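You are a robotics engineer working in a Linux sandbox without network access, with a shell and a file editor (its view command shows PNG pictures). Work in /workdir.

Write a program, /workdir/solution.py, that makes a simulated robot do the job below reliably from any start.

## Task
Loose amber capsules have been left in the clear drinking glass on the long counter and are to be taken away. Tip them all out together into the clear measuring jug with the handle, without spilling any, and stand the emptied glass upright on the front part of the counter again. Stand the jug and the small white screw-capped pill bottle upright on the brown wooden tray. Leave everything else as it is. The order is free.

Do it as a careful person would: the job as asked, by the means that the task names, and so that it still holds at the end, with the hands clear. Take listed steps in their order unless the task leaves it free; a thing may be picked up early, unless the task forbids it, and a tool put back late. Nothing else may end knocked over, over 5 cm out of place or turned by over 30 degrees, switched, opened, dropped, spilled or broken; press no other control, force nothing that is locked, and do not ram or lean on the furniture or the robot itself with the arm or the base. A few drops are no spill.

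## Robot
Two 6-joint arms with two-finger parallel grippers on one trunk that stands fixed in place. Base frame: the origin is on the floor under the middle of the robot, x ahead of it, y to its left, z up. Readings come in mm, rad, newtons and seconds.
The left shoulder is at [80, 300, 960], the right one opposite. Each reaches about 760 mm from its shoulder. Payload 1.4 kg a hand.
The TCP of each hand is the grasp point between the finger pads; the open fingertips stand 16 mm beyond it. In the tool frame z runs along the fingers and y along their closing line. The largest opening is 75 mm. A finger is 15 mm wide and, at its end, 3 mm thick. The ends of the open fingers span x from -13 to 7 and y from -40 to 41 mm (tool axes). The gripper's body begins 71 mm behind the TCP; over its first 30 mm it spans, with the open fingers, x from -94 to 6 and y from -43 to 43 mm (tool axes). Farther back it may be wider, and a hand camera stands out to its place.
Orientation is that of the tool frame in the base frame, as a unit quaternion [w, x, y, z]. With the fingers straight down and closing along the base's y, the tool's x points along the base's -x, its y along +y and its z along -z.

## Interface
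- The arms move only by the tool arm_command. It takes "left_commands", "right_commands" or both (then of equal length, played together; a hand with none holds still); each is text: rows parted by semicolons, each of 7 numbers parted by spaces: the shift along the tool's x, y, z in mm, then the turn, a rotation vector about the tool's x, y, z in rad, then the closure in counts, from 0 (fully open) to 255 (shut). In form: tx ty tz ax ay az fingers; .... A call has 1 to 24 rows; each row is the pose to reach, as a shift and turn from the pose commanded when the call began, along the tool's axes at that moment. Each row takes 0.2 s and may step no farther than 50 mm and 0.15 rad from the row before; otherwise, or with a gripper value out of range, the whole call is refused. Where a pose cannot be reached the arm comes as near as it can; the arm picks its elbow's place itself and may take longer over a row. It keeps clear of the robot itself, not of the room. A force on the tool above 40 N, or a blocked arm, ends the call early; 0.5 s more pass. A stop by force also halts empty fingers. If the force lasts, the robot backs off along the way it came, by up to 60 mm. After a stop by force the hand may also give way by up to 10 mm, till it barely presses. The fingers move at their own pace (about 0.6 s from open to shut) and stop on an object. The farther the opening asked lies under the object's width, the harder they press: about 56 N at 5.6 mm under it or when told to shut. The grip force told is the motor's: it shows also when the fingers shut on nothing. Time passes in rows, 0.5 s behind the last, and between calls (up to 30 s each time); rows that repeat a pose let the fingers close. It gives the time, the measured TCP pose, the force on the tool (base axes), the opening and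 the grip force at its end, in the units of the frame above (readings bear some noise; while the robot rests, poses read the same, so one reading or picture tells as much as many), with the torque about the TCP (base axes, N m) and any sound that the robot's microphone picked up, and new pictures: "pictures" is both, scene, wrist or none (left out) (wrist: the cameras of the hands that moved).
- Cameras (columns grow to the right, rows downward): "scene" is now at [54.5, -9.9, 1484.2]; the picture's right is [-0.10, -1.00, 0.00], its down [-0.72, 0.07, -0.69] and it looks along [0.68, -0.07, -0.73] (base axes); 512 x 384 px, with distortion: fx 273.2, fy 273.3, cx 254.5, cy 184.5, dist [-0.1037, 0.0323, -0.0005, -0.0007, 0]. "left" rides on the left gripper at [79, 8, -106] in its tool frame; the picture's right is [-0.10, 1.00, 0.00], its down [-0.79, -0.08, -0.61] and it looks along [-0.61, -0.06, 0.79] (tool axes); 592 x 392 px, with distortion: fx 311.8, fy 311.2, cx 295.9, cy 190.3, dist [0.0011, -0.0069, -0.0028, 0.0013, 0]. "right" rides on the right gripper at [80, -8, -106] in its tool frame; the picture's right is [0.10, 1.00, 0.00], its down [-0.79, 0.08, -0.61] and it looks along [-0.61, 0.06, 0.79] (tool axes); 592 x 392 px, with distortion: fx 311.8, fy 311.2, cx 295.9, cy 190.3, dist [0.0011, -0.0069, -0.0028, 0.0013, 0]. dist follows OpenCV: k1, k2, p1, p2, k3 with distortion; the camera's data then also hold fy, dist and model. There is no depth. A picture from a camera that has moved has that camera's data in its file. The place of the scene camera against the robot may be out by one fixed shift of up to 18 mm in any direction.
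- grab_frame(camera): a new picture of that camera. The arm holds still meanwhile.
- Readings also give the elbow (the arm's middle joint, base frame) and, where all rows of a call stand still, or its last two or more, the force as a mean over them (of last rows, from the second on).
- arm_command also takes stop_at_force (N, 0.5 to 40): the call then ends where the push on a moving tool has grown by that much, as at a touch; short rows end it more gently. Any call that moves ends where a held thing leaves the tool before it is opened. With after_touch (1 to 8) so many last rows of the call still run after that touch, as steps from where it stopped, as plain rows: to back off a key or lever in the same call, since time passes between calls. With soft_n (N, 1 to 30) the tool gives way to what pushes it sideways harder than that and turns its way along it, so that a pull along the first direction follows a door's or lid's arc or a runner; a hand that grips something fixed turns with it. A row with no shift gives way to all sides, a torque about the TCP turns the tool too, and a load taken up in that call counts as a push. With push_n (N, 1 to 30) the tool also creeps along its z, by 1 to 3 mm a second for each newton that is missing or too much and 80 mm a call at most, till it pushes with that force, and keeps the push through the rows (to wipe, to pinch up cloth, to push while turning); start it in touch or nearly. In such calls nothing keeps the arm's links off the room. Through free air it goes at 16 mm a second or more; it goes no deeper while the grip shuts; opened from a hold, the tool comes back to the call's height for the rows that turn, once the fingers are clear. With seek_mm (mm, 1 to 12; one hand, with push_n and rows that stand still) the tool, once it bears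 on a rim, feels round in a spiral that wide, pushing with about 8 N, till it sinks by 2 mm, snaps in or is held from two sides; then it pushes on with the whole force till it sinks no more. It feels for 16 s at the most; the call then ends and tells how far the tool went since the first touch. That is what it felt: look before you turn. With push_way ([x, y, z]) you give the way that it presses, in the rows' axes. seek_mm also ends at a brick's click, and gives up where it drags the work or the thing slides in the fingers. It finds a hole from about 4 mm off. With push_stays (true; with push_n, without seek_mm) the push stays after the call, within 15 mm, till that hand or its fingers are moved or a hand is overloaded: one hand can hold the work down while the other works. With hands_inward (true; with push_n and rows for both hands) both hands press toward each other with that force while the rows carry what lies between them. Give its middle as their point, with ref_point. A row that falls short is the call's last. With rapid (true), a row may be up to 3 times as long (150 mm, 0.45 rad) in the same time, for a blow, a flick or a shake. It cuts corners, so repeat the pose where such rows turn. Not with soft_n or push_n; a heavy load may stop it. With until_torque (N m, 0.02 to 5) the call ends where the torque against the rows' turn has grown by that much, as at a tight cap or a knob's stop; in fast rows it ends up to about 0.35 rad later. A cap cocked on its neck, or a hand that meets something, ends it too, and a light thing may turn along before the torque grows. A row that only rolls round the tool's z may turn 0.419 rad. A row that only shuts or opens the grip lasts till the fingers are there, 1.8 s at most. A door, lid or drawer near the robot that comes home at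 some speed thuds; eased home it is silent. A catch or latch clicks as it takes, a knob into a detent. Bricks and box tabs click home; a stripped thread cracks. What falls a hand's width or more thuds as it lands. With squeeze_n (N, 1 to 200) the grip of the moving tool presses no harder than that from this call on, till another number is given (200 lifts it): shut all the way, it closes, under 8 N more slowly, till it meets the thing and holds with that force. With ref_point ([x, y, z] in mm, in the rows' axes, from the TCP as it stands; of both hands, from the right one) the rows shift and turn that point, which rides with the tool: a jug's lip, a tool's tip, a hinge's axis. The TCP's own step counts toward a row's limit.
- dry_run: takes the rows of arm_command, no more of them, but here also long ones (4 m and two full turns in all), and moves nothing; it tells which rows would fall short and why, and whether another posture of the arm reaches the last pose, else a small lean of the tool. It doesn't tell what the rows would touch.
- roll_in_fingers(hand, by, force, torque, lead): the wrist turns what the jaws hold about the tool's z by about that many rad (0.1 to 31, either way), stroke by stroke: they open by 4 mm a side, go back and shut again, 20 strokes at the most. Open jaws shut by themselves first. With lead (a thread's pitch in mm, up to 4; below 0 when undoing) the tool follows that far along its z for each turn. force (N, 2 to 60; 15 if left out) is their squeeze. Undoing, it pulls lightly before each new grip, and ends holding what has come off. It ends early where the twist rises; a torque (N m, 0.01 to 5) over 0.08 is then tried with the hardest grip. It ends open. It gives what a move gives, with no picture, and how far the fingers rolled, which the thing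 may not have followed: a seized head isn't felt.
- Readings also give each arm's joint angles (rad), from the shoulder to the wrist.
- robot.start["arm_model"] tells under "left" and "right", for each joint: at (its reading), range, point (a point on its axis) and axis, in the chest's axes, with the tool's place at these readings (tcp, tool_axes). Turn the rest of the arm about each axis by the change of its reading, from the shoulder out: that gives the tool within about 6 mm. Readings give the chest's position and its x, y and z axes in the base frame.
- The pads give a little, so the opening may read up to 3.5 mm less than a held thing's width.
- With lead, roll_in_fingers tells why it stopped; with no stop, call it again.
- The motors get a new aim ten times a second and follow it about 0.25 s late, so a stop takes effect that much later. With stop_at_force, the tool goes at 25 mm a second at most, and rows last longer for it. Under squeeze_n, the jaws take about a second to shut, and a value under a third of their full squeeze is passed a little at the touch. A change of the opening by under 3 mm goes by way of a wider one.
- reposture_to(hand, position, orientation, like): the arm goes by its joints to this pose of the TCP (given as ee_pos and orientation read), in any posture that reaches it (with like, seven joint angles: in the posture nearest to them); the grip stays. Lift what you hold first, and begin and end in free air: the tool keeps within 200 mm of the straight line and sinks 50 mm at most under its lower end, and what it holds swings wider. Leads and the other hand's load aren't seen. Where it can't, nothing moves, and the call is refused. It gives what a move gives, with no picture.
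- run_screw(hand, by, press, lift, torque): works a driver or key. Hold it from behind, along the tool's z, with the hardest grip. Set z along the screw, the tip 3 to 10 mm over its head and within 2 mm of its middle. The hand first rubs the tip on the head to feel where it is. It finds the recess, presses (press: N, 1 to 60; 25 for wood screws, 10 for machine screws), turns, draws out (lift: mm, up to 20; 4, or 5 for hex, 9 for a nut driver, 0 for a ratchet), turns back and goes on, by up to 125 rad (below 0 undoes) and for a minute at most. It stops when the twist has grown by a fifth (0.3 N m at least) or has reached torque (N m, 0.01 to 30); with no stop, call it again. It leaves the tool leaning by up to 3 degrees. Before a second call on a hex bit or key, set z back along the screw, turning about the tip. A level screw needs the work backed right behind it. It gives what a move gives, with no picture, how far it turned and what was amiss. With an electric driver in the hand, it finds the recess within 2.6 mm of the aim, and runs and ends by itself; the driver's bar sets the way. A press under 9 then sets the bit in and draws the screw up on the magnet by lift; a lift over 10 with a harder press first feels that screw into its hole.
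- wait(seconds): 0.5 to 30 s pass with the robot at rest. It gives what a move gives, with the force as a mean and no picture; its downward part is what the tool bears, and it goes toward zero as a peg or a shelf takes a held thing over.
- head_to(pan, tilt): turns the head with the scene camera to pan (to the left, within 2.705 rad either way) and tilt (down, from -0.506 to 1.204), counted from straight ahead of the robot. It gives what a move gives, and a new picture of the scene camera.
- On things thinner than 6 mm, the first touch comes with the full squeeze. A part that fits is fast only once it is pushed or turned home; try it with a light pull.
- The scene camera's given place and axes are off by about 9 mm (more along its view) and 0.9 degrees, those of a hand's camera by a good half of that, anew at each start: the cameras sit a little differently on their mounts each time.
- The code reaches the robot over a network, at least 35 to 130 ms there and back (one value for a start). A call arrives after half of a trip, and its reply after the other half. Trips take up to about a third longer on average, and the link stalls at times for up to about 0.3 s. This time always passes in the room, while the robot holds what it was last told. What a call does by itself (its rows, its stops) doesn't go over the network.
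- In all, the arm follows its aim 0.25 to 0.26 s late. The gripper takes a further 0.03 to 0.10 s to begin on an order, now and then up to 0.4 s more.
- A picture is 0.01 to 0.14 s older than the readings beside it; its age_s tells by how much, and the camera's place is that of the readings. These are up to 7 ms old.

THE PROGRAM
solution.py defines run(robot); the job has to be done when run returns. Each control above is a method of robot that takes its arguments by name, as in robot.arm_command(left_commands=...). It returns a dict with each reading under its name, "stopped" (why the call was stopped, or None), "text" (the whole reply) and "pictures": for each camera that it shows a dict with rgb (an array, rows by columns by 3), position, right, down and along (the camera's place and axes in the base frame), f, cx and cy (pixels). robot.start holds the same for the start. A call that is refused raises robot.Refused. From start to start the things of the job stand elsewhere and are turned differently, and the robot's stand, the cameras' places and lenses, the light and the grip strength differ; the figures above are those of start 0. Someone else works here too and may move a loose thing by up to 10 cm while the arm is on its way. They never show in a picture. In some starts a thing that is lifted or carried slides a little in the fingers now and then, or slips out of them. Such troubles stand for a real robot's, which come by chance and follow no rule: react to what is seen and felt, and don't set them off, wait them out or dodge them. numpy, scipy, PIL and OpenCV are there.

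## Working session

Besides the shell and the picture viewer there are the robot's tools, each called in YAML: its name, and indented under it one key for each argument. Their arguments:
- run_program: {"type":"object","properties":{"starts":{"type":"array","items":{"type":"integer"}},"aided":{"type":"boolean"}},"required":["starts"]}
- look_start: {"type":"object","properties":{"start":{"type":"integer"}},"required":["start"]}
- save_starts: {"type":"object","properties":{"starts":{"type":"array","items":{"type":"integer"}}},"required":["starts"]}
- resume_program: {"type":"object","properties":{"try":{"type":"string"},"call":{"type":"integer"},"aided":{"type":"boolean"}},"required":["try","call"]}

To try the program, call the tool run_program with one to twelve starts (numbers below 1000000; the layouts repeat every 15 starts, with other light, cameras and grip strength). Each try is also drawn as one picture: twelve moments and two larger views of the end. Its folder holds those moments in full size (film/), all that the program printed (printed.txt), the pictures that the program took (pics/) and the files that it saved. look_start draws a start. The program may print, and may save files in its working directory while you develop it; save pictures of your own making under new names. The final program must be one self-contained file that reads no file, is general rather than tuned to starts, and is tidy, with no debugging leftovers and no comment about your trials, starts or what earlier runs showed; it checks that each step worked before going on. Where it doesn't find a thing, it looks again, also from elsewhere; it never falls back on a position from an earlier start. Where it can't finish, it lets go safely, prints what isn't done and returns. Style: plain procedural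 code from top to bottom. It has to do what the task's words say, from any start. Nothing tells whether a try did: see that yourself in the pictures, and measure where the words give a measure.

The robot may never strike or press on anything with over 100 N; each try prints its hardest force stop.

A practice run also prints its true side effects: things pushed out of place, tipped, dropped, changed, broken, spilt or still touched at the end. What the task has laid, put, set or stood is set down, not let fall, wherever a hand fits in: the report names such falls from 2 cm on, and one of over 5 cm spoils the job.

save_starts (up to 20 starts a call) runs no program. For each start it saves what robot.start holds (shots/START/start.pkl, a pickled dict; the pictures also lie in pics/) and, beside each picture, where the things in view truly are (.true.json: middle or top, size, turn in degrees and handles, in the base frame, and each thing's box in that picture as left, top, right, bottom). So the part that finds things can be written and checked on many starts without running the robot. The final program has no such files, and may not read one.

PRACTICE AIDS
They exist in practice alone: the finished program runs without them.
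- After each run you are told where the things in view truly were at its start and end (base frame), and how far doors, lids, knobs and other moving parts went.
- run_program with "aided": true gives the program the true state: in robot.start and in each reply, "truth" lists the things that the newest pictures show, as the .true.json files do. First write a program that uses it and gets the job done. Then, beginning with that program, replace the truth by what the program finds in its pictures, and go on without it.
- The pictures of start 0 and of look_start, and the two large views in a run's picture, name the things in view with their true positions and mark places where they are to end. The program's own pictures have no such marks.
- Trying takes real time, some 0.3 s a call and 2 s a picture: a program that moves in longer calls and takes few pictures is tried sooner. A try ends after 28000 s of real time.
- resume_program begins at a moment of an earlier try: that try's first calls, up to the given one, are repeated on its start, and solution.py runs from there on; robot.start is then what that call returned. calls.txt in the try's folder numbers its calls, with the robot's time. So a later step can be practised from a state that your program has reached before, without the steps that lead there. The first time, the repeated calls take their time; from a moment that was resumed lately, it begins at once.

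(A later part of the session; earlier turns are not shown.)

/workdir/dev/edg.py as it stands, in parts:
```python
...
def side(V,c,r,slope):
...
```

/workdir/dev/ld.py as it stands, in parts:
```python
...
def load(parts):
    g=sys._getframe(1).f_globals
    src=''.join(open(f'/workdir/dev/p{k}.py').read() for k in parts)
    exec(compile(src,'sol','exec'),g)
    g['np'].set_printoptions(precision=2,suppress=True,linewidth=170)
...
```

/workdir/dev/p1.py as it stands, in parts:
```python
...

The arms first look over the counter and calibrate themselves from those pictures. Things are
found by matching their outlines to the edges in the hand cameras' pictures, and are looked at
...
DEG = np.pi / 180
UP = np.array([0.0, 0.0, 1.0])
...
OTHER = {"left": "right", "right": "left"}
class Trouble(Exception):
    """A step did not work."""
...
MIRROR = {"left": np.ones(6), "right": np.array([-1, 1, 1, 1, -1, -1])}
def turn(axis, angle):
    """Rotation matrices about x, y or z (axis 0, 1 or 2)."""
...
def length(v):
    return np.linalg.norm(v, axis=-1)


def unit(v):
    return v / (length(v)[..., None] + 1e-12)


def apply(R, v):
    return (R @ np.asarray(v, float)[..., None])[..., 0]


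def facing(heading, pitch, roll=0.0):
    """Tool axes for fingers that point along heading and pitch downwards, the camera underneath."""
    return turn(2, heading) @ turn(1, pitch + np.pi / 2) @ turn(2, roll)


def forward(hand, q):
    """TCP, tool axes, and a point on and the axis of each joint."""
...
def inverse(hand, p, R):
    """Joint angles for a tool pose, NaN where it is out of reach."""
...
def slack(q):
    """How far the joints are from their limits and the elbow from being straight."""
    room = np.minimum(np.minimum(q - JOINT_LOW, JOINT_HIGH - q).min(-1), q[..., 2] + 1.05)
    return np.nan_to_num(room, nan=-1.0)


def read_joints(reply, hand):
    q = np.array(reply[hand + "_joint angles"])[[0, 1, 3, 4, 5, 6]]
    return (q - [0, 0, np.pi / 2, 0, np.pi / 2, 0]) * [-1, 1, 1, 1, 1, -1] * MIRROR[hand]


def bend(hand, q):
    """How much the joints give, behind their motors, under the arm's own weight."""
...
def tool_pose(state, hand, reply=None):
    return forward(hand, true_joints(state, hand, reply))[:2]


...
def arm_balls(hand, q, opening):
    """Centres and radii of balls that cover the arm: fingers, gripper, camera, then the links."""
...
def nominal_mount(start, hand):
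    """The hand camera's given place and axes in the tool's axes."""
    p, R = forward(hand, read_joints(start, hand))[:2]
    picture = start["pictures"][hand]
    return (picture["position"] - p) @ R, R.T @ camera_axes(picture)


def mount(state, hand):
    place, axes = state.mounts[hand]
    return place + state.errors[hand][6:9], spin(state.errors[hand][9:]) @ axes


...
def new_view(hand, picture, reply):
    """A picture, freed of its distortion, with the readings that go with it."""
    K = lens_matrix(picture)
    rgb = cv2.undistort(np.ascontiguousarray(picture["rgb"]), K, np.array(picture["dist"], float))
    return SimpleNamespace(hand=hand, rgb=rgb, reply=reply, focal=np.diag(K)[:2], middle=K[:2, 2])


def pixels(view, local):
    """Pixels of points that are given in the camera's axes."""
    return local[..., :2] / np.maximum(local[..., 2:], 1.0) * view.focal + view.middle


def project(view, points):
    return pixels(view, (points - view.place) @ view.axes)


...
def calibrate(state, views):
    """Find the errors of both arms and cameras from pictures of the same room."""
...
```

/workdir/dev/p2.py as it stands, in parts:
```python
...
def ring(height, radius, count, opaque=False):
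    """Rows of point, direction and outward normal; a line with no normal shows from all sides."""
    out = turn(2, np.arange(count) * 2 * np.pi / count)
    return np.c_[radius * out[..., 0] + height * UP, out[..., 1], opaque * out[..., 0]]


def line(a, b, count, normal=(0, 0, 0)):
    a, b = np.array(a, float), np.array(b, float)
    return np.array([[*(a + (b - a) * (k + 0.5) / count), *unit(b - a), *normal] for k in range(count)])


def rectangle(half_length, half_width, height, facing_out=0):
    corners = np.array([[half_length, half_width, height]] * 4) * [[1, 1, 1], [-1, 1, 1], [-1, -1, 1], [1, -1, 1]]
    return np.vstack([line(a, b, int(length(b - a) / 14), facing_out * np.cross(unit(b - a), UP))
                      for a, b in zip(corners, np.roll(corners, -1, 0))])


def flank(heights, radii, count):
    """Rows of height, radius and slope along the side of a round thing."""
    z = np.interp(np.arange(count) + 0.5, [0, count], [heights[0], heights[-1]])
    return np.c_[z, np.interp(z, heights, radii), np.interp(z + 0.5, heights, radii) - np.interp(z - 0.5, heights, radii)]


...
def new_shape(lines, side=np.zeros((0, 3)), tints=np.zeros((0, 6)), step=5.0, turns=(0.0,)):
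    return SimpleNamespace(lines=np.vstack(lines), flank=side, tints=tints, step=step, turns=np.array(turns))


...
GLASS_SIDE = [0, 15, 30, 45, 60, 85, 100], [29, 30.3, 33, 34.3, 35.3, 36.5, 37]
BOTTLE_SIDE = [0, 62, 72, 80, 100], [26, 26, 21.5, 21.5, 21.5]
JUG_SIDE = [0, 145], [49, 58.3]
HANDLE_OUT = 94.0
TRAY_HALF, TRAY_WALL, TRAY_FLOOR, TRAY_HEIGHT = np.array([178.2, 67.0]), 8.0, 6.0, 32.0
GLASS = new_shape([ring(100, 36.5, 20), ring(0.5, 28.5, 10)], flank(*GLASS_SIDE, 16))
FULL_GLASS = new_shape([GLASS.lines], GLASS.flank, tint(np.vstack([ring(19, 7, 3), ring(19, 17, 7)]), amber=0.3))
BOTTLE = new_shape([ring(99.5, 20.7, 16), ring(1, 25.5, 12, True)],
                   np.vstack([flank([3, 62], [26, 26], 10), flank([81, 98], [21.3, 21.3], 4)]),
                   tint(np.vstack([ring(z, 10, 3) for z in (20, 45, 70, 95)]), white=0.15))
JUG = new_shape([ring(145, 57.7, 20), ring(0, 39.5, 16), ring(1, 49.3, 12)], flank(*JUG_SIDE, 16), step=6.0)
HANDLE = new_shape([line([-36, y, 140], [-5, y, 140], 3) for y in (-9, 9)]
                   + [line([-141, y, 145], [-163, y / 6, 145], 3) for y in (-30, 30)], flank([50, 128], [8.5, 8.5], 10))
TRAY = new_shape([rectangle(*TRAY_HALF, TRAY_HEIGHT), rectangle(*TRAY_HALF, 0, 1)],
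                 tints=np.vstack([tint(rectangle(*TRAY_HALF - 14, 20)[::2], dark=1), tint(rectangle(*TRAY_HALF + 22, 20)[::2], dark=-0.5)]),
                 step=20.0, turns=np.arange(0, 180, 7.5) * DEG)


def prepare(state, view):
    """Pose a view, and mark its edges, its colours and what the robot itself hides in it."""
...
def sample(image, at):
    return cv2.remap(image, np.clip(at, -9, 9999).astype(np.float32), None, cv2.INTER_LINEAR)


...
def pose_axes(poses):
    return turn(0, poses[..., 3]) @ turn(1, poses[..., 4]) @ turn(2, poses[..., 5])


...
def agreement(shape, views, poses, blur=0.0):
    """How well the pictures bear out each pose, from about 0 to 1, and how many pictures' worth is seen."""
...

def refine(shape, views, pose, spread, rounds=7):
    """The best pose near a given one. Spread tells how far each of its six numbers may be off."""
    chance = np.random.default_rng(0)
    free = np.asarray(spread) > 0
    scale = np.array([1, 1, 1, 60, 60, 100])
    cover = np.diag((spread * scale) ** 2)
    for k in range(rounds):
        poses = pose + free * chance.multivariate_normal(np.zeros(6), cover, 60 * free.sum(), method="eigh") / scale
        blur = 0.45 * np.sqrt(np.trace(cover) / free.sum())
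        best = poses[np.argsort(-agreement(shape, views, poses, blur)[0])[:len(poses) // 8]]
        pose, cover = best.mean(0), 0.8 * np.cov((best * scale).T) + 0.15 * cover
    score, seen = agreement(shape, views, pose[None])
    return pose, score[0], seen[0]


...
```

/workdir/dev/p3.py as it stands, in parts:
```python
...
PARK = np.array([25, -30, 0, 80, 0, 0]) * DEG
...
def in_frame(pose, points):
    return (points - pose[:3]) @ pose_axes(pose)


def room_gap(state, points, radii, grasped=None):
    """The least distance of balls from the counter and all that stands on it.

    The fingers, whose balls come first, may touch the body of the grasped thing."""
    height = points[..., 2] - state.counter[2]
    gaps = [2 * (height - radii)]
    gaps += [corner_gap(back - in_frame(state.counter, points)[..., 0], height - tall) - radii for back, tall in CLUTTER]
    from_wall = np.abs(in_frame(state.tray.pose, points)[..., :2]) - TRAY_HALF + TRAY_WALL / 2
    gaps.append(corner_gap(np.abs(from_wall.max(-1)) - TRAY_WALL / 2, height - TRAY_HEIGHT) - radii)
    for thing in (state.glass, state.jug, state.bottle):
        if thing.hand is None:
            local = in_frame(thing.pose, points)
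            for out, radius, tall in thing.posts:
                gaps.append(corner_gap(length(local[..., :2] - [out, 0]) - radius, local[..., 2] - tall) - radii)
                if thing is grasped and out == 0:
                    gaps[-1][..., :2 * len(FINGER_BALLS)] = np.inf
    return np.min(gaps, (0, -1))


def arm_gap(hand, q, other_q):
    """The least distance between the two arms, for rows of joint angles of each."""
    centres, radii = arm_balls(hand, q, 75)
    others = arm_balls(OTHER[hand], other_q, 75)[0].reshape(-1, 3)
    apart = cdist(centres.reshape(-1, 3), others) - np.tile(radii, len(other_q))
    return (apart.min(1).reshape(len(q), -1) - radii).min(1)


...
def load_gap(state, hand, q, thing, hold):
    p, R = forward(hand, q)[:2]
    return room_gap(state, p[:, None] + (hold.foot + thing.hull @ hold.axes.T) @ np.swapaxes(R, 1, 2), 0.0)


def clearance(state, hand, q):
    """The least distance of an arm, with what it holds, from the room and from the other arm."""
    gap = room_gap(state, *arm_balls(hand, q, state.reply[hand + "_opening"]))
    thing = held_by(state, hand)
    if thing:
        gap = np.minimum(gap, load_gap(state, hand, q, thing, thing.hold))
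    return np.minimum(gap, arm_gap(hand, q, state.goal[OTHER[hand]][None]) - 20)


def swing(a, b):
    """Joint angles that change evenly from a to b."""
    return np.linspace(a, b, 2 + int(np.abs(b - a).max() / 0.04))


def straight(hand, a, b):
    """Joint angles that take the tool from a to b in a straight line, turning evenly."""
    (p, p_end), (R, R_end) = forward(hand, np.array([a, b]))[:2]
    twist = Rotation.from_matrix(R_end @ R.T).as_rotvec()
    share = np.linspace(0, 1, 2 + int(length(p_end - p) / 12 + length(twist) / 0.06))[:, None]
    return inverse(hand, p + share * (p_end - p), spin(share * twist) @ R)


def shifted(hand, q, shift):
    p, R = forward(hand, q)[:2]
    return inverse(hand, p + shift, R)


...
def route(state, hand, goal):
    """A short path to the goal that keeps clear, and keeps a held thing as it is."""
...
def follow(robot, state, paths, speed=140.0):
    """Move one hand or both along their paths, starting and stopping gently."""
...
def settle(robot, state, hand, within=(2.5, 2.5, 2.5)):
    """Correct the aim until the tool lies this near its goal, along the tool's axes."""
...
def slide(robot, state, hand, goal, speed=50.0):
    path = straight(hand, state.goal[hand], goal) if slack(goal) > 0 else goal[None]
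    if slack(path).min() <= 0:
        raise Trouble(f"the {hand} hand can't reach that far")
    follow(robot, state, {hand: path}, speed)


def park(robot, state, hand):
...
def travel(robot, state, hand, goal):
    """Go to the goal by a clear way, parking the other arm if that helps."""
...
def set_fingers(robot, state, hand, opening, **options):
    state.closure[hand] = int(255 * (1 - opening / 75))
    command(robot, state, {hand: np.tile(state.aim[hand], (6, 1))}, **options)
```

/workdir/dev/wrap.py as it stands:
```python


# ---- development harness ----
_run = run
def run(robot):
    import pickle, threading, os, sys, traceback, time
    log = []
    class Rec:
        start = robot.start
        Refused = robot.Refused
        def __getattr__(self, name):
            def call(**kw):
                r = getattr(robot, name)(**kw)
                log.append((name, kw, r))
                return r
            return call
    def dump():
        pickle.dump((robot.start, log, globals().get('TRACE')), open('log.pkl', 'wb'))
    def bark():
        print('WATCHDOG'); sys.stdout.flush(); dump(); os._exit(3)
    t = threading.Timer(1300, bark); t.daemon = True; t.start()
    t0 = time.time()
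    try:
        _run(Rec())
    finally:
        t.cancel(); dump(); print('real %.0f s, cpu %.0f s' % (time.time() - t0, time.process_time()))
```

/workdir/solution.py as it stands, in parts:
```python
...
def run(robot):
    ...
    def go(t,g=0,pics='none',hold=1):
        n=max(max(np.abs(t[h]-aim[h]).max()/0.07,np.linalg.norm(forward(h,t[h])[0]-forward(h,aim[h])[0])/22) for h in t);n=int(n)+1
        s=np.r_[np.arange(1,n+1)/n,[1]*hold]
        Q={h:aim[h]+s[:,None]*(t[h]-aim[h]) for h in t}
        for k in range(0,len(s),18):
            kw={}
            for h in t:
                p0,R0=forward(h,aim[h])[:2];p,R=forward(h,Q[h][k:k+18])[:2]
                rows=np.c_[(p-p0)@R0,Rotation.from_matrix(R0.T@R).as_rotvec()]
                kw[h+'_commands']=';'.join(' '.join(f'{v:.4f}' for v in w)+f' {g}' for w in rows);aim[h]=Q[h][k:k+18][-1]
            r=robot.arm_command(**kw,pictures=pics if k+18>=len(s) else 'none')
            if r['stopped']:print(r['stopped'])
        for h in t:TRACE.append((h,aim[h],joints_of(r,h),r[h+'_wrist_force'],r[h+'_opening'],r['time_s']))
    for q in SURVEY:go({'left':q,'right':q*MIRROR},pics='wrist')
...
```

View /workdir/tmp/m.png

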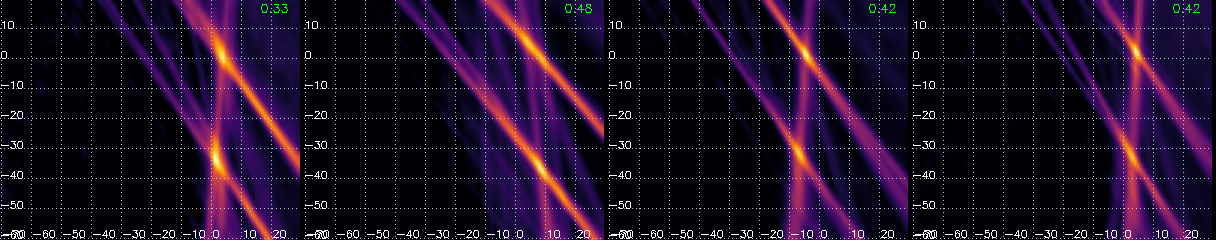

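```bash
cd /workdir/dev; python3 - <<'E'
s=open('p2.py').read()
a=s.index('def refine(');
s=s[:a]+'''def refine(shape, views, pose, steps, rounds=7):
    """The best pose near a given one. Each row of steps is a way in which it may be off, and how far."""
    chance = np.random.default_rng(0)
    sizes = length(steps * [1, 1, 1, 60, 60, 100])
    middle, cover = np.zeros(len(steps)), np.eye(len(steps))
    for k in range(rounds):
        tries = chance.multivariate_normal(middle, cover, 60 * len(steps))
        blur = 0.45 * np.sqrt(np.mean(np.diag(cover) * sizes ** 2))
        best = tries[np.argsort(-agreement(shape, views, pose + tries @ steps, blur)[0])[:len(tries) // 8]]
        middle, cover = best.mean(0), 0.8 * np.cov(best.T) + 0.15 * cover
    score, seen = agreement(shape, views, (pose + middle @ steps)[None])
    return pose + middle @ steps, score[0], seen[0]


def upright_steps(shape, across, up):
    steps = np.diag([across, across, up, 0, 0, across / 200 * (len(shape.turns) > 1)])
    return steps[steps.any(1)]


def search(shape, views, low, high, height):
    """The best upright pose with its foot in a rectangle."""
    x, y, yaw = np.meshgrid(*[np.arange(a, b + 1, shape.step) for a, b in zip(low, high)], shape.turns, indexing="ij")
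    poses = np.stack([x, y, 0 * x + height, 0 * x, 0 * x, yaw], -1).reshape(-1, 6)
    scores = np.concatenate([agreement(shape, views, part, 0.5 * shape.step)[0]
                             for part in np.array_split(poses, len(poses) // 2000 + 1)])
    fits = []
    for k in range(3):
        pose = poses[scores.argmax()]
        fits.append(refine(shape, views, pose, upright_steps(shape, 0.6 * shape.step, 1.0)))
        scores[length(poses[:, :2] - pose[:2]) < 3 * shape.step] = -1
    return max(fits, key=lambda fit: fit[1])
'''
s=s.replace("int(length(b - a) / 14)","int(length(b - a) / 28)").replace("20)[::2]","20)")
s=s.replace('''step=20.0, turns=np.arange(0, 180, 7.5) * DEG)
''','''step=22.0, turns=np.arange(0, 180, 10) * DEG)
COUNTER_EDGE = new_shape([line([x, -400, z], [x, 500, z], 24) for x, z in ((0, 0), (-2, -34))],
                         step=4.0, turns=np.arange(-8, 8.1, 0.5) * DEG)
''')
open('p2.py','w').write(s)
E
cat > p4.py <<'E'


# ---------------------------------------------------------------- the things, and looking for them

COUNTER_HEIGHT = 860.0
SEARCH_AREA = [340, -520], [740, 600]
SURVEY = np.array([[20, -15, 0, 80, -15, 15], [25, 20, -30, 80, -40, 100], [-5, -25, -15, 70, 20, 100],
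                   [-36, 0, 5, 55, 52, 85], [-30, 0, -10, 80, 15, -30], [-10, 25, -20, 45, -60, -90]]) * DEG


def new_hold(merit, pitch, tcp, lean=0.0):
    """A way to hold a thing: its foot and axes in the tool's axes. The TCP is given as ahead, left and up."""
    R = turn(0, lean * DEG) @ facing(0.0, pitch * DEG)
    return SimpleNamespace(merit=merit, foot=-np.array(tcp, float) @ R, axes=R.T)


def new_thing(name, shape, side, least, **more):
    """A round thing. Least is the agreement from which it counts as seen."""
    heights = np.linspace(0, side[0][-1], 4)
    hull = np.vstack([ring(z, r, 14)[:, :3] for z, r in zip(heights, np.interp(heights, *side))])
    posts = [(0, max(side[1]), side[0][-1])] + more.pop("posts", [])
    hull = np.vstack([hull] + [[[out + np.sign(out) * r, 0, z] for z in (50, 100, tall)] for out, r, tall in posts[1:]])
    return SimpleNamespace(name=name, shape=shape, least=least, hull=hull, posts=posts, pose=None, hand=None, **more)


def new_state(start):
    state = SimpleNamespace(reply=start, views=[], poured=False, counter=np.array([400, 0, COUNTER_HEIGHT, 0, 0, 0]))
    state.mounts = {hand: nominal_mount(start, hand) for hand in SIDE}
    state.errors = {hand: np.zeros(12) for hand in SIDE}
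    state.widest = {hand: start[hand + "_opening"] for hand in SIDE}
    state.aim, state.goal = ({hand: read_joints(start, hand) for hand in SIDE} for _ in range(2))
    state.sag, state.way = ({hand: np.zeros(6) for hand in SIDE} for _ in range(2))
    state.closure = {hand: 0 for hand in SIDE}
    state.glass = new_thing("glass", FULL_GLASS, GLASS_SIDE, 0.13, opening=75, widths=(60, 74.5), standoff=[-80, 0, 12],
                            holds=[new_hold(merit, pitch, [-9, 0, 43]) for merit, pitch in ((0, 31), (-0.3, 36), (-0.8, 43))])
    state.bottle = new_thing("bottle", BOTTLE, BOTTLE_SIDE, 0.15, opening=75, widths=(38, 56), standoff=[-65, 0, 30],
                             holds=[new_hold(merit, pitch, [-3, 0, 47])
                                    for merit, pitch in ((-0.5, 31), (-0.2, 38), (0, 46), (-0.2, 56))])
    state.jug = new_thing("jug", JUG, JUG_SIDE, 0.12, opening=48, widths=(0.6, 12), standoff=[-40, 0, 70],
                          posts=[(72, 14, 146), (HANDLE_OUT, 13, 146), (-58, 14, 145)],
                          holds=[new_hold(merit, pitch, [4, 56 * side, 123], -3.7 * side) for side in (1, -1)
                                 for merit, pitch in ((-0.6, 28), (-0.2, 37), (0, 46), (0, 56))])
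    state.tray = SimpleNamespace(name="tray", shape=TRAY, least=0.35, hull=TRAY.lines[::4, :3], pose=None, hand=None)
    return state


def standing(state):
    return [thing for thing in (state.tray, state.jug, state.bottle, state.glass) if thing.hand is None]


def pose_points(pose, points):
    return pose[:3] + points @ pose_axes(pose).T


def photograph(robot, state, hands):
    state.reply = robot.wait(seconds=0.5)
    return [new_view(hand, robot.grab_frame(camera=hand)["pictures"][hand], state.reply) for hand in hands]


def survey(robot, state):
    """Look over the counter from high above with both hands, and calibrate the arms from it."""
    follow(robot, state, {hand: straight(hand, q, shifted(hand, q, 130 * UP)) for hand, q in state.goal.items()})
    for hand in SIDE:
        state.aim[hand] = state.goal[hand] = np.array([0, -15, 5, 80, 0, 0]) * DEG
        p, R = forward(hand, state.aim[hand])[:2]
        state.reply = robot.reposture_to(hand=hand, position=p.tolist(),
                                         orientation=np.roll(Rotation.from_matrix(R).as_quat(), 1).tolist())
    views = []
    for stops in (SURVEY, SURVEY[-2::-1] + np.array([4, -4, -4, -3, -8, -10]) * DEG):
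        for q in stops:
            follow(robot, state, {hand: swing(state.goal[hand], q * MIRROR[hand]) for hand in SIDE}, 170.0)
            views += photograph(robot, state, SIDE)
        if calibrate(state, views):
            break
    else:
        raise Trouble("the arms can't be calibrated from the pictures")
    for hand in SIDE:
        state.goal[hand] = state.goal[hand] + state.errors[hand][:6] + bend(hand, state.goal[hand])
    views = [prepare(state, view) for view in views]
    state.lookouts = {view.hand: lookouts(state, view) for view in views[:2]}
    pose = search(TRAY, views, *SEARCH_AREA, COUNTER_HEIGHT)[0]
    state.tray.pose = refine(TRAY, views, pose, upright_steps(TRAY, 3, 4))[0]
    state.counter = search(COUNTER_EDGE, views, [260, 0], [560, 0], state.tray.pose[2])[0]
    state.counter[1:3] = 0, state.tray.pose[2]
    for thing in (state.jug, state.bottle, state.glass):
        thing.pose = search(thing.shape, views, *SEARCH_AREA, state.counter[2])[0]
    state.views = views
    find_handle(state, views)
    follow(robot, state, {hand: swing(state.goal[hand], PARK * MIRROR[hand]) for hand in SIDE}, 170.0)


def lookouts(state, view):
    """A stock of postures to look from, with the camera's place and axes in each."""
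    q = np.random.default_rng(0).uniform([-70, -35, -45, -10, -65, -105], [40, 50, 40, 82, 65, 105], (60000, 6))
    q = q * DEG * MIRROR[view.hand]
    p, R = forward(view.hand, q)[:2]
    place, axes = mount(state, view.hand)
    keep = (p[:, 2] > COUNTER_HEIGHT + 130) & (p[:, 0] > 230) & (p[:, 2] < COUNTER_HEIGHT + 430)
    clear = cv2.erode(view.edges[0][..., 2], np.ones((21, 21)))
    return SimpleNamespace(q=q[keep], place=(p + R @ place)[keep], axes=(R @ axes)[keep], clear=clear, view=view)


def go_and_watch(robot, state, hand, points, others=None, earlier=()):
    """Bring a free hand to where it sees the points well, from another side than the earlier views.

    Others are the postures that the other arm will take meanwhile, the one for the picture first."""
    stock, middle = state.lookouts[hand], points.mean(0)
    others = state.goal[OTHER[hand]][None] if others is None else others
    points = points[::1 + len(points) // 16]
    local = (points - stock.place[:, None]) @ stock.axes
    away = stock.place - middle
    merit = 4 * (sample(stock.clear, pixels(stock.view, local)) * (local[..., 2] > 0)).mean(1)
    merit += np.minimum(unit(away)[:, 2], 0.8) * 2 - np.abs(length(away) - 300) / 170
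    merit -= 0.15 * np.abs(stock.q - state.goal[hand]).max(1)
    for view in earlier:
        merit -= 2 * np.maximum(0, 0.6 - length(unit(away) - unit(view.place - middle)))
    best = np.argsort(-merit)[:500]
    best = best[room_gap(state, *arm_balls(hand, stock.q[best], 75)) > 40]
    best = best[arm_gap(hand, stock.q[best], np.vstack([others, state.goal[OTHER[hand]]])) > 55] if len(best) else best
    centres, radii = arm_balls(OTHER[hand], others[0], 75)
    rays, to_balls = points - stock.place[best, None], centres - stock.place[best, None]
    along = np.clip(unit(rays) @ np.swapaxes(to_balls, 1, 2), 0, length(rays)[..., None])
    hidden = ((to_balls ** 2).sum(-1)[:, None] - along ** 2 < radii ** 2).any(-1).mean(-1)
    for k in best[np.argsort(4 * hidden - merit[best])[:4]]:
        path = route(state, hand, stock.q[k])
        if path is not None:
            follow(robot, state, {hand: path}, 170.0)
            return True
    return False


def find_handle(state, views):
    yaw = np.arange(0, 360, 3) * DEG
    poses = np.c_[state.jug.pose[:3] + HANDLE_OUT * turn(2, yaw)[..., 0], 0 * yaw, 0 * yaw, yaw]
    scores = agreement(HANDLE, views, poses, 2.0)[0]
    best = scores.argmax()
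    sure = scores[best] > scores[np.cos(yaw - yaw[best]) < 0.9].max() + 0.04
    if sure:
        state.jug.pose[5] = yaw[best]
    note("handle", yaw[best] / DEG, scores[best], scores[np.cos(yaw - yaw[best]) < 0.9].max())
    return sure


def floor_under(state, point):
    on_tray = (np.abs(in_frame(state.tray.pose, point)[:2]) < TRAY_HALF).all()
    return state.counter[2] + TRAY_FLOOR * on_tray


def update(state, thing, views, reach=125):
    """Find a standing thing again, where it was or nearby. Returns how many pictures' worth show it."""
    pose, score, seen = refine(thing.shape, views, thing.pose, upright_steps(thing.shape, 3, 1.5))
    if seen > 0.5:
        height = state.counter[2] if thing is state.tray else floor_under(state, pose[:3])
        other = search(thing.shape, views, pose[:2] - reach, pose[:2] + reach, height)
        note("  ", thing.name, pose[:3] - thing.pose[:3], score, seen, "other", other[0][:3] - pose[:3], other[1])
        free = all(length(other[0][:2] - t.pose[:2]) > 50 for t in standing(state) if t not in (thing, state.tray))
        if free and other[1] > 1.3 * score + 0.02:
            pose, score, seen = other
    if score < thing.least or seen < 0.5:
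        return 0
    thing.pose = pose if thing is state.tray else np.r_[pose[:5], thing.pose[5]]
    return seen


def look_for(robot, state, thing):
    """Make sure where a thing stands, with more pictures from other sides until it is clear."""
    for attempt in range(7):
        if state.views:
            seen = update(state, thing, state.views, 125 if attempt < 4 else 400)
            if seen > 1.4 and (thing is not state.jug or find_handle(state, state.views) or attempt >= 4):
                return
        points = pose_points(thing.pose, thing.hull * (1 if attempt < 3 else [2, 2, 1]))
        hand = "left" if thing.pose[1] + 170 * (-1) ** attempt > 0 else "right"
        if go_and_watch(robot, state, hand, points, earlier=state.views):
            state.views = state.views[-6:] + [prepare(state, view) for view in photograph(robot, state, [hand])]
    raise Trouble(f"the {thing.name} isn't seen standing upright")


def look_round(robot, state):
    state.views = []
    for thing in standing(state):
        look_for(robot, state, thing)
        note("found", thing.name, thing.pose[:3], thing.pose[5] / DEG)


# ---------------------------------------------------------------- picking up and setting down

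HEADINGS = np.arange(-60, 61, 10) * DEG
LIFT = 45.0


def stance_angles(hand, thing, hold, foot, heading):
    """Joint angles with the thing held upright on its foot, halfway back, stood off, and lifted."""
    up = hold.axes[:, 2]
    ahead = unit(UP - up[2] * up)
    R = turn(2, heading) @ np.array([ahead, np.cross(up, ahead), up])
    back = turn(2, heading) @ np.array(thing.standoff, float)
    shifts = np.stack([0 * back, 0.5 * back, back, 0 * back + LIFT * UP], -2)
    return inverse(hand, (foot - R @ hold.foot)[..., None, :] + shifts, R[..., None, :, :])


def best_stance(state, hand, thing, hold, spots=None):
    """The best heading to pick a thing up with or, given spots (x, y, z, merit), to set it down with."""
    picking = spots is None
    spots = np.repeat(np.r_[thing.pose[:3], 0][None] if picking else spots, len(HEADINGS), 0)
    offsets = np.resize(HEADINGS, len(spots))
    headings = offsets + np.arctan2(spots[:, 1] - 300 * SIDE[hand], spots[:, 0] - 60)
    q = stance_angles(hand, thing, hold, spots[:, :3], headings)
    room = slack(q).min(1)
    fit = np.flatnonzero(room > 3 * DEG)
    if not len(fit):
        return None
    scene = state if picking else imagined(state, thing, hand=hand)
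    gap = room_gap(scene, *arm_balls(hand, q[fit], thing.opening), grasped=thing).min(1)
    if not picking:
        resting = shifted(hand, q[fit, 0], 12 * UP)
        gap = np.minimum(gap, 2 * load_gap(scene, hand, resting, thing, hold))
    merit = (spots[fit, 3] - np.maximum(0, 2 - room[fit] / (7 * DEG)) - np.maximum(0, 3 - gap / 7)
             - np.abs(offsets[fit]) - 100 * (gap < 5))
    k = fit[merit.argmax()]
    if merit.max() < -50:
        return None
    return SimpleNamespace(hand=hand, hold=hold, foot=spots[k, :3], heading=headings[k], q=q[k], merit=merit.max())


def imagined(state, thing, **changes):
    """The state as it would be if one thing were different."""
    return SimpleNamespace(**{**vars(state), thing.name: SimpleNamespace(**{**vars(thing), **changes})})


def hold_at(thing, hand, q):
    p, R = forward(hand, q)[:2]
    return SimpleNamespace(foot=(thing.pose[:3] - p) @ R, axes=R.T @ pose_axes(thing.pose))


def plan_carry(state, thing, spots, hands=SIDE):
    """The best pick-up after which the thing can be set down on one of the spots."""
    plans = []
    for hand in hands:
        for hold in thing.holds:
            pick = best_stance(state, hand, thing, hold)
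            put = pick and best_stance(state, hand, thing, hold_at(thing, hand, pick.q[0]), spots)
            if put:
                pick.merit += hold.merit + put.merit
                plans.append(pick)
    return max(plans, key=lambda plan: plan.merit, default=None)


def tray_spots(state, thing):
    room = TRAY_HALF[0] - TRAY_WALL - thing.posts[0][1] - 12
    along = np.linspace(-room, room, 11)
    return np.c_[pose_points(state.tray.pose, np.c_[along, 0 * along, 0 * along + TRAY_FLOOR]), 0 * along]


def counter_spots(state, thing, liked):
    """Spots on the front part of the counter, best near the liked one and away from the other things."""
    x, y = np.meshgrid(np.arange(75, 196, 30), np.arange(-150, 451, 40))
    spots = pose_points(state.counter, np.c_[x.ravel(), y.ravel(), 0 * x.ravel()])
    gap = room_gap(imagined(state, thing, hand="left"), spots[:, None] + 32 * UP, 0.0, floor=False)
    off_tray = (np.abs(in_frame(state.tray.pose, spots)[:, :2]) - TRAY_HALF).max(1)
    merit = -length(spots[:, :2] - liked[:2]) / 120 - np.maximum(0, 130 - gap) / 40
    spots = np.c_[spots, merit][np.minimum(gap, off_tray) > thing.posts[0][1] + 25]
    return spots[np.argsort(-spots[:, 3])[:24]]


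def pose_in_hand(state, thing, q=None):
    p, R = tool_pose(state, thing.hand) if q is None else forward(thing.hand, q)[:2]
    return np.r_[p + R @ thing.hold.foot, Rotation.from_matrix(R @ thing.hold.axes).as_euler("XYZ")]


def watch_with_both(robot, state, hand, points, postures):
    """Take the working hand to the first of its postures, and picture the points with both hands."""
    travel(robot, state, hand, postures[0])
    watching = go_and_watch(robot, state, OTHER[hand], points, postures)
    if not watching:
        park(robot, state, OTHER[hand])
    settle(robot, state, hand)
    return [prepare(state, view) for view in photograph(robot, state, [hand] + [OTHER[hand]] * watching)]


def check_grip(state, thing):
    width = state.reply[thing.hand + "_opening"]
    if not thing.widths[0] < width < thing.widths[1]:
        raise Trouble(f"the {thing.name} isn't in the fingers, which are {width} mm apart")


def measure_hold(state, thing, views):
    """See how a thing sits in the fingers, in which it may have slid or swung."""
    check_grip(state, thing)
    p, R = tool_pose(state, thing.hand)
    pose = pose_in_hand(state, thing)
    across = unit(R[:, 1] * [1, 1, 0])
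    ahead = np.cross(across, UP)
    steps = np.array([np.r_[way, 0, 0, 0] for way in (4 * ahead, 1.5 * across, 4 * UP)]
                     + [np.r_[np.cross(axis, pose[:3] - p), axis] for axis in (4 * DEG * across, 1.5 * DEG * ahead)])
    fits = [refine(thing.shape, views, pose, steps * wide, 9) for wide in (0.5, 1, 2.5)]
    found, score, seen = max(zip(fits, (1.15, 1.08, 1)), key=lambda pair: pair[0][1] * pair[1])[0]
    note("hold", thing.name, (found[:3] - pose[:3]) @ np.array([ahead, across, UP]).T, found[3:5] / DEG, [f[1] for f in fits], seen)
    if score > 0.7 * thing.least:
        thing.hold = SimpleNamespace(foot=(found[:3] - p) @ R, axes=R.T @ pose_axes(found))


def pick_up(robot, state, thing, plan):
    hand = plan.hand
    note("pick", thing.name, hand, plan.heading / DEG, plan.q[0] / DEG, plan.merit)
    views = watch_with_both(robot, state, hand, pose_points(thing.pose, thing.hull), plan.q[[2, 1, 0, 3]])
    for other in standing(state):
        if not update(state, other, views) and other is thing:
            raise Trouble(f"the {thing.name} is no longer seen where it was")
    across = turn(2, plan.heading)[:, 1]
    thing.pose = refine(thing.shape, views[:1], thing.pose, np.r_[2 * across, 0, 0, 0][None])[0]
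    q = stance_angles(hand, thing, plan.hold, thing.pose[:3], plan.heading)
    note("  final", thing.pose[:3], thing.pose[:3] - plan.foot)
    if (length(thing.pose[:3] - plan.foot) > 15 or slack(q).min() <= 0
            or room_gap(state, *arm_balls(hand, q, thing.opening), grasped=thing).min() < 0):
        raise Trouble(f"things have been moved near the {thing.name}")
    if thing.opening < 75:
        set_fingers(robot, state, hand, thing.opening)
    for goal in q[1::-1]:
        slide(robot, state, hand, goal)
        settle(robot, state, hand, (3, 1.2, 3))
        note("  miss", (tool_pose(state, hand)[0] - forward(hand, goal)[0]) @ turn(2, plan.heading))
    thing.hand, thing.hold = hand, hold_at(thing, hand, q[0])
    set_fingers(robot, state, hand, 0)
    note("  width", state.reply[hand + "_opening"], state.reply[hand + "_grasp_force"])
    check_grip(state, thing)
    slide(robot, state, hand, q[3], 40.0)
    note("  width", state.reply[hand + "_opening"], state.reply[hand + "_grasp_force"])
    measure_hold(state, thing, [prepare(state, view) for view in photograph(robot, state, [view.hand for view in views])])


def let_go(robot, state, thing):
    """Open the fingers and draw the hand back from the thing."""
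    hand = thing.hand
    thing.pose = pose_in_hand(state, thing) * [1, 1, 1, 0, 0, 1]
    thing.pose[2], thing.hand = floor_under(state, thing.pose[:3]), None
    set_fingers(robot, state, hand, thing.opening)
    ahead = forward(hand, state.goal[hand])[1][:, 2]
    back = turn(2, np.arctan2(ahead[1], ahead[0])) @ thing.standoff
    slide(robot, state, hand, shifted(hand, state.goal[hand], back))
    if thing.opening < 75:
        set_fingers(robot, state, hand, 75)


def set_down(robot, state, thing, find_spots):
    """Stand a held thing on the best of the spots that find_spots gives for the scene as it then is."""
    hand = thing.hand
    for attempt in range(4):
        plan = best_stance(state, hand, thing, thing.hold, find_spots())
        if plan is None:
            raise Trouble(f"there is no room within reach for the {thing.name}")
        note("put", thing.name, hand, plan.foot, plan.heading / DEG, plan.q[0] / DEG, plan.merit)
        points = np.vstack([plan.foot + thing.hull * [1.5, 1.5, 0], pose_points(pose_in_hand(state, thing, plan.q[3]), thing.hull)])
        views = watch_with_both(robot, state, hand, points, plan.q[[3, 0, 1, 2]])
        measure_hold(state, thing, views)
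        for other in standing(state):
            update(state, other, views)
        spots = find_spots()
        final = best_stance(state, hand, thing, thing.hold, spots[length(spots[:, :3] - plan.foot) < 12], plan.heading)
        if final:
            break
    else:
        raise Trouble(f"the room for the {thing.name} keeps changing")
    slide(robot, state, hand, final.q[3])
    settle(robot, state, hand)
    slide(robot, state, hand, shifted(hand, final.q[0], 10 * UP), 40.0)
    settle(robot, state, hand)
    slide(robot, state, hand, shifted(hand, final.q[0], -4 * UP), 15.0)
    note("  down", pose_in_hand(state, thing)[:3] - final.foot, state.reply[hand + "_wrist_force"])
    let_go(robot, state, thing)


# ---------------------------------------------------------------- pouring

TILTS = np.array([0, 20, 40, 55, 70, 82, 94, 106, 118, 128]) * DEG


def pour_postures(state, hand, hold, tilt):
    """Postures with the glass tilted that far and its lip as low over the jug as it can be, and their costs."""
    towards, spun = [a.ravel() * DEG for a in np.meshgrid(np.arange(0, 360, 10), np.arange(0, 360, 10))]
    axes = turn(2, towards) @ turn(1, tilt) @ turn(2, spun)
    R = axes @ hold.axes.T
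    lip = hold.foot + (turn(2, -spun) @ [37, 0, 100]) @ hold.axes.T
    low_side = turn(2, -spun)[..., 0] @ hold.axes.T
    short = np.interp(tilt, [60 * DEG, 90 * DEG, 125 * DEG], [30, 24, 12])
    p = state.jug.pose[:3] + JUG_SIDE[0][-1] * UP - short * turn(2, towards)[..., 0] - apply(R, lip)
    # The capsules must leave over the side of the glass that is turned away from the gripper.
    waiting = np.flatnonzero((tilt < 75 * DEG) | ((np.abs(low_side[:, 1]) < 0.78) & (low_side[:, 2] > 0)))
    scene = imagined(state, state.glass, hand=hand)
    postures, costs = [], []
    for height in (14, 22, 30, 40, 52) if tilt > 75 * DEG else 100 * np.cos(tilt) + np.array([18, 35, 60]):
        q = inverse(hand, p[waiting] + height * UP, R[waiting])
        waiting, q = waiting[slack(q) > 2 * DEG], q[slack(q) > 2 * DEG]
        if len(q):
            clear = np.minimum(room_gap(scene, *arm_balls(hand, q, 72)), load_gap(scene, hand, q, state.glass, hold)) > 9
            postures += list(q[clear])
            costs += list(height / 150 * (tilt > 75 * DEG) + np.maximum(0, 0.3 - slack(q[clear]) / (30 * DEG)))
            waiting = waiting[~clear]
    return np.array(postures).reshape(-1, 6), np.array(costs)


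def plan_pour(state, hand, hold):
    """One posture for each tilt, chosen so that the arm moves smoothly through them."""
    paths = total = None
    for tilt in TILTS:
        q, cost = pour_postures(state, hand, hold, tilt)
        if not len(q):
            return None, np.inf
        if paths is None:
            paths, total = q[:, None], cost + 0.3 * length(q[:, 4:])
            continue
        steps = cdist(paths[:, -1] * [2, 2, 2, 1, 1, 1], q * [2, 2, 2, 1, 1, 1])
        totals = total[:, None] + 2 * steps ** 2 + 100 * (steps > 0.75)
        paths, total = np.concatenate([paths[totals.argmin(0)], q[:, None]], 1), totals.min(0) + cost
    return (paths[total.argmin()], total.min()) if total.min() < 100 else (None, np.inf)


def capsules_in(pose, views):
    """How much of the floor of an upright vessel looks amber in all pictures, and in how many it is seen."""
    points = pose_points(pose, np.vstack([ring(17, r, n)[:, :3] for r, n in ((0, 1), (7, 6), (14, 12), (21, 18))]))
    found = np.array([sample(view.colours, project(view, points)[None])[0] for view in views])
    amber = np.where(found[..., 3] > 0.5, found[..., 0], 1).min(0) * (found[..., 3] > 0.5).any(0)
    return amber.sum(), found[..., 3].mean(1).sum()


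def pour(robot, state):
    glass, jug, hand = state.glass, state.jug, state.glass.hand
    path = plan_pour(state, hand, glass.hold)[0]
    for attempt in range(4):
        if path is None:
            raise Trouble("the glass can't be tipped over the jug from here")
        points = np.vstack([pose_points(jug.pose, jug.hull), pose_points(pose_in_hand(state, glass, path[0]), glass.hull[::2])])
        views = watch_with_both(robot, state, hand, points, path)
        measure_hold(state, glass, views)
        before = jug.pose
        seen = [update(state, other, views) for other in standing(state) if other is jug]
        planned, path = path, plan_pour(state, hand, glass.hold)[0]
        if (seen[0] and length(jug.pose[:3] - before[:3]) < 15 and path is not None
                and arm_gap(hand, path, state.goal[OTHER[hand]][None]).min() > 30):
            break
    else:
        raise Trouble("the jug isn't seen where the glass is to be tipped")
    note("pour", jug.pose[:3], "\n", path / DEG)
    legs = [swing(a, b) for a, b in zip(path, path[1:])]
    travel(robot, state, hand, path[0])
    follow(robot, state, {hand: np.vstack(legs[:4])}, 100.0)
    settle(robot, state, hand, (4, 4, 4))
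    check_grip(state, glass)
    photograph(robot, state, SIDE)
    follow(robot, state, {hand: np.vstack(legs[4:])}, 45.0)
    robot.wait(seconds=1.0)
    photograph(robot, state, SIDE)
    follow(robot, state, {hand: np.vstack(legs)[::-1]}, 120.0)
    views = [prepare(state, view) for view in photograph(robot, state, SIDE)]
    glass.shape = GLASS
    measure_hold(state, glass, views)
    note("left in glass", capsules_in(pose_in_hand(state, glass), views))
    state.poured = True


def plan_glass(state):
    plans = []
    for hand in SIDE:
        for hold in state.glass.holds:
            pick = best_stance(state, hand, state.glass, hold)
            if pick:
                pick.merit += hold.merit - 0.5 * plan_pour(state, hand, hold)[1]
                plans.append(pick)
    return max((plan for plan in plans if np.isfinite(plan.merit)), key=lambda plan: plan.merit, default=None)


# ---------------------------------------------------------------- the job

def is_on_tray(state, thing):
    inside = TRAY_HALF - TRAY_WALL - np.abs(in_frame(state.tray.pose, thing.pose[:3])[:2])
    return inside.min() > thing.shape.flank[0, 1] - 5


def jug_spots(state):
    """Spots on the tray, best where they leave good room for the bottle."""
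    spots = tray_spots(state, state.jug)
    if not is_on_tray(state, state.bottle):
        for spot in spots:
            scene = imagined(state, state.jug, hand=None, pose=np.r_[spot[:3], 0, 0, 0], posts=[(0, 100, 145)])
            puts = [best_stance(scene, hand, state.bottle, hold, tray_spots(state, state.bottle))
                    for hand in SIDE for hold in state.bottle.holds[1:3]]
            spot[3] = max([put.merit for put in puts if put], default=-8)
    return spots


def carry(robot, state, thing, find_spots):
    plan = plan_carry(state, thing, find_spots())
    if plan:
        pick_up(robot, state, thing, plan)
        set_down(robot, state, thing, find_spots)
    return plan is not None


def next_step(robot, state):
    glass, jug, bottle = state.glass, state.jug, state.bottle
    look_round(robot, state)
    if not state.poured:
        plan = plan_glass(state)
        if plan is None:
            liked = bottle.pose[:3] + [0, 200, 0]
            carry(robot, state, bottle, lambda: counter_spots(state, bottle, liked))
            return False
        liked = glass.pose[:3]
        pick_up(robot, state, glass, plan)
        pour(robot, state)
        set_down(robot, state, glass, lambda: counter_spots(state, glass, liked))
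    elif not is_on_tray(state, jug):
        carry(robot, state, jug, lambda: jug_spots(state))
    elif not is_on_tray(state, bottle):
        if not carry(robot, state, bottle, lambda: tray_spots(state, bottle)):
            liked = np.array([state.counter[0] + 100, 0])
            carry(robot, state, bottle, lambda: counter_spots(state, bottle, liked))
    else:
        return True
    return False


def run(robot):
    state = new_state(robot.start)
    survey(robot, state)
    note("counter", state.counter, [state.errors[hand][:6] / DEG for hand in SIDE])
    keep(state)
    for step in range(7):
        if next_step(robot, state):
            break
    for hand in SIDE:
        park(robot, state, hand)
E
python3 - <<'E'
s=open('p3.py').read()
s=s.replace("def room_gap(state, points, radii, grasped=None):","def room_gap(state, points, radii, grasped=None, floor=True):")
s=s.replace("    gaps = [2 * (height - radii)]\n","    gaps = [2 * (height - radii)] * floor\n")
open('p3.py','w').write(s)
s=open('p4.py').read()
s=s.replace("def best_stance(state, hand, thing, hold, spots=None):","def best_stance(state, hand, thing, hold, spots=None, heading=None):")
s=s.replace("""spots[:, 0] - 60)
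    q = stance""","""spots[:, 0] - 60)
    if heading is not None:
        headings = heading + offsets / 4
    q = stance""")
open('p4.py','w').write(s)
E
cat >> wrap.py <<'E'
def note(*a):
    import time
    np.set_printoptions(precision=1, suppress=True, linewidth=200)
    f = lambda x: '%.2f' % x if isinstance(x, (float, np.floating)) else '[' + ' '.join(map(f, x)) + ']' if isinstance(x, (list, tuple)) else str(x)
    with open('notes.txt', 'a') as out: print('#%d' % len(LOG), *map(f, a), file=out)
def keep(state):
    global TRACE
    TRACE = dict(errors=state.errors, counter=state.counter)
E
sed -i 's/^    log = \[\]$/    log = LOG/; s/^_run = run$/_run = run\nLOG = []/' wrap.py
cat > mk.sh <<'E'
#!/bin/sh
cd /workdir/dev; cat p1.py p2.py p3.py p4.py wrap.py > ../solution.py; python3 -m py_compile ../solution.py && wc -l ../solution.py
E
chmod +x mk.sh; ./mk.sh
cat > t16.py <<'E'
from ld import *
load('1234')
note=print
lay=pickle.load(open('../tmp/lay.pkl','rb'))
st=pickle.load(open('../shots/0/start.pkl','rb'))
E={5:400,7:350,8:350,13:400}
def scene(s):
    S=new_state(st);L=lay[s]
    S.counter[0]=E.get(s) or L['counter front']['top'][0]-140
    for t,n in((S.glass,'tooth glass'),(S.bottle,'pill bottle'),(S.jug,'measuring jug'),(S.tray,'wooden tray')):
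        t.pose=np.r_[L[n]['centre'][:2],860,0,0,L[n]['yaw']*DEG]
    S.jug.pose[:3]-=17*turn(2,S.jug.pose[5])[:,0]
    S.goal={h:PARK*MIRROR[h] for h in SIDE}
    return S
def d(p): return p and f"{p.hand[0]} hd{p.heading/DEG:.0f} pitch{np.degrees(np.arcsin(-p.hold.axes[2,2])):.0f} m{p.merit:.1f} @{p.foot[:2].round()}"
if __name__=='__main__':
  for s in range(15):
    S=scene(s);t=time.time()
    g=plan_glass(S);print(s,'glass',d(g),'%.1fs'%(time.time()-t))
    if g and s in(1,3,12): print(plan_pour(S,g.hand,g.hold)[0]/DEG)
    t=time.time();sp=jug_spots(S);j=plan_carry(S,S.jug,sp)
    if j:
        h=hold_at(S.jug,j.hand,j.q[0]);put=best_stance(S,j.hand,S.jug,h,sp);print('   jug',d(j),'->',d(put),'%.1fs'%(time.time()-t))
        S.jug.hand,S.jug.hold=j.hand,h;S.jug.pose=pose_in_hand(S,S.jug,put.q[0]);S.jug.hand=None
    b=plan_carry(S,S.bottle,tray_spots(S,S.bottle));print('   bottle',d(b))
E
python3 t16.py
```

```text
1303 ../solution.py
0 glass r hd36 pitch31 m-3.9 @[540. 190.] 1.6s
   jug r hd54 pitch37 m-0.6 @[562.  37.] -> r hd-15 pitch37 m-0.1 @[ 520. -422.] 1.0s
   bottle l hd-7 pitch38 m-0.5 @[452. 252.]
1 glass l hd-13 pitch31 m-2.4 @[487. 202.] 1.4s
[[-18.51   5.16   7.57  18.28  -1.28   0.77]
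 [-22.48   5.02   7.45  17.22  12.3   16.08]
 [-27.55   5.81   6.39  21.34  27.48  29.57]
 [-28.85   8.54   3.05  26.62  30.03  44.21]
 [-31.46  13.6   -2.44  34.42  35.85  55.54]
 [-33.92  20.57  -6.97  41.88  41.48  61.45]
 [-37.48  23.98  -9.1   42.59  52.46  65.86]
 [-39.1   26.57 -14.22  46.17  55.    81.66]
 [-41.4   27.8  -13.15  43.07  60.71  96.91]
 [-43.68  27.47  -8.02  32.16  70.01 106.  ]]
   jug r hd31 pitch46 m-0.3 @[499.  79.] -> r hd1 pitch46 m-0.1 @[ 453. -294.] 1.3s
   bottle l hd8 pitch38 m-0.7 @[561. 463.]
2 glass l hd-10 pitch31 m-3.1 @[591. 209.] 1.0s
   jug r hd24 pitch28 m-2.0 @[602.  70.] -> r hd-4 pitch28 m-0.1 @[ 586. -334.] 0.8s
   bottle l hd-7 pitch31 m-1.1 @[621. 325.]
3 glass l hd-10 pitch31 m-2.7 @[592. 204.] 1.2s
[[-11.92  38.32 -41.08  44.73 -39.63  29.84]
 [-14.75  35.22 -42.27  50.89 -24.45  44.11]
 [-22.27  32.04 -41.43  57.95   2.9   44.69]
 [-26.6   34.81 -43.81  60.26  16.8   50.83]
 [-31.09  37.23 -42.46  59.12  30.8   56.37]
 [-31.98  42.27 -44.63  60.3   31.59  73.18]
 [-35.65  44.18 -45.01  59.31  43.43  77.  ]
 [-38.95  46.66 -46.89  58.58  54.92  81.88]
 [-40.95  47.3  -44.99  54.73  60.46  97.69]
 [-42.93  44.87 -35.85  41.01  69.54 107.68]]
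   jug r hd34 pitch37 m-0.2 @[552.  38.] -> r hd15 pitch37 m0.0 @[ 584. -155.] 1.0s
   bottle None
4 glass l hd-13 pitch31 m-3.0 @[589. 173.] 1.1s
   jug r hd33 pitch37 m-0.2 @[569.  32.] -> r hd-10 pitch37 m0.0 @[ 570. -393.] 1.0s
   bottle l hd11 pitch31 m-1.7 @[446. 377.]
5 glass l hd-11 pitch31 m-2.6 @[544. 208.] 1.3s
   jug r hd36 pitch37 m-0.3 @[537.  50.] -> r hd13 pitch37 m-0.1 @[ 479. -205.] 1.2s
   bottle None
6 glass l hd-12 pitch31 m-2.6 @[560. 193.] 1.4s
   jug r hd14 pitch46 m-0.4 @[517.  10.] -> r hd-13 pitch46 m-0.0 @[ 563. -416.] 1.0s
   bottle None
7 glass l hd-21 pitch31 m-2.7 @[487. 139.] 2.4s
   jug r hd14 pitch46 m-0.5 @[523.   8.] -> r hd-11 pitch46 m-0.1 @[ 492. -382.] 1.1s
   bottle l hd17 pitch38 m-0.7 @[431. 411.]
8 glass l hd-8 pitch31 m-2.5 @[511. 233.] 1.4s
   jug r hd31 pitch37 m-0.4 @[512.  90.] -> r hd18 pitch37 m-0.0 @[ 483. -165.] 1.1s
   bottle None
9 glass l hd-7 pitch31 m-2.4 @[507. 245.] 1.3s
   jug r hd53 pitch37 m-0.5 @[500. 107.] -> r hd-13 pitch37 m-0.0 @[ 497. -400.] 1.1s
   bottle l hd12 pitch31 m-0.8 @[539. 404.]
10 glass l hd-10 pitch31 m-3.1 @[619. 200.] 1.0s
   jug r hd3 pitch37 m-1.2 @[570.  25.] -> r hd-0 pitch37 m-0.5 @[ 624. -203.] 0.6s
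   bottle l hd12 pitch31 m-0.5 @[597. 413.]
11 glass l hd-15 pitch31 m-2.4 @[426. 201.] 2.3s
   jug l hd-32 pitch46 m0.0 @[461.  54.] -> l hd-50 pitch46 m0.0 @[ 421. -132.] 1.4s
   bottle None
12 glass l hd-23 pitch31 m-2.9 @[529.  98.] 2.4s
[[ -44.06   28.64  -23.05   25.47    3.48   -2.09]
 [ -40.95   28.08  -22.38   23.67   -9.32  -17.8 ]
 [ -39.8    28.63  -22.64   24.17  -12.71  -39.29]
 [ -38.49   30.96  -26.25   29.14  -15.96  -55.26]
 [ -35.9    34.95  -31.55   35.54  -22.93  -68.92]
 [ -33.24   40.42  -35.54   40.89  -30.5   -77.84]
 [ -29.97   40.34  -31.86   34.54  -41.16  -85.48]
 [ -27.     40.53  -30.61   28.19  -51.08  -95.59]
 [ -25.45   40.1   -27.21   21.77  -53.54 -113.83]
 [ -22.58   48.17  -38.46   25.57  -69.71 -115.3 ]]
   jug r hd58 pitch46 m-0.6 @[532. -51.] -> r hd-20 pitch46 m-0.1 @[ 528. -469.] 1.1s
   bottle None
13 glass l hd-7 pitch31 m-2.5 @[563. 240.] 1.1s
   jug r hd58 pitch37 m-0.8 @[527.  61.] -> r hd15 pitch37 m-0.1 @[ 500. -184.] 1.0s
   bottle None
14 glass l hd-6 pitch31 m-3.0 @[560. 249.] 0.8s
   jug r hd52 pitch37 m-0.9 @[597.  34.] -> r hd-5 pitch37 m-0.0 @[ 505. -336.] 1.1s
   bottle l hd16 pitch38 m-0.5 @[464. 419.]
```

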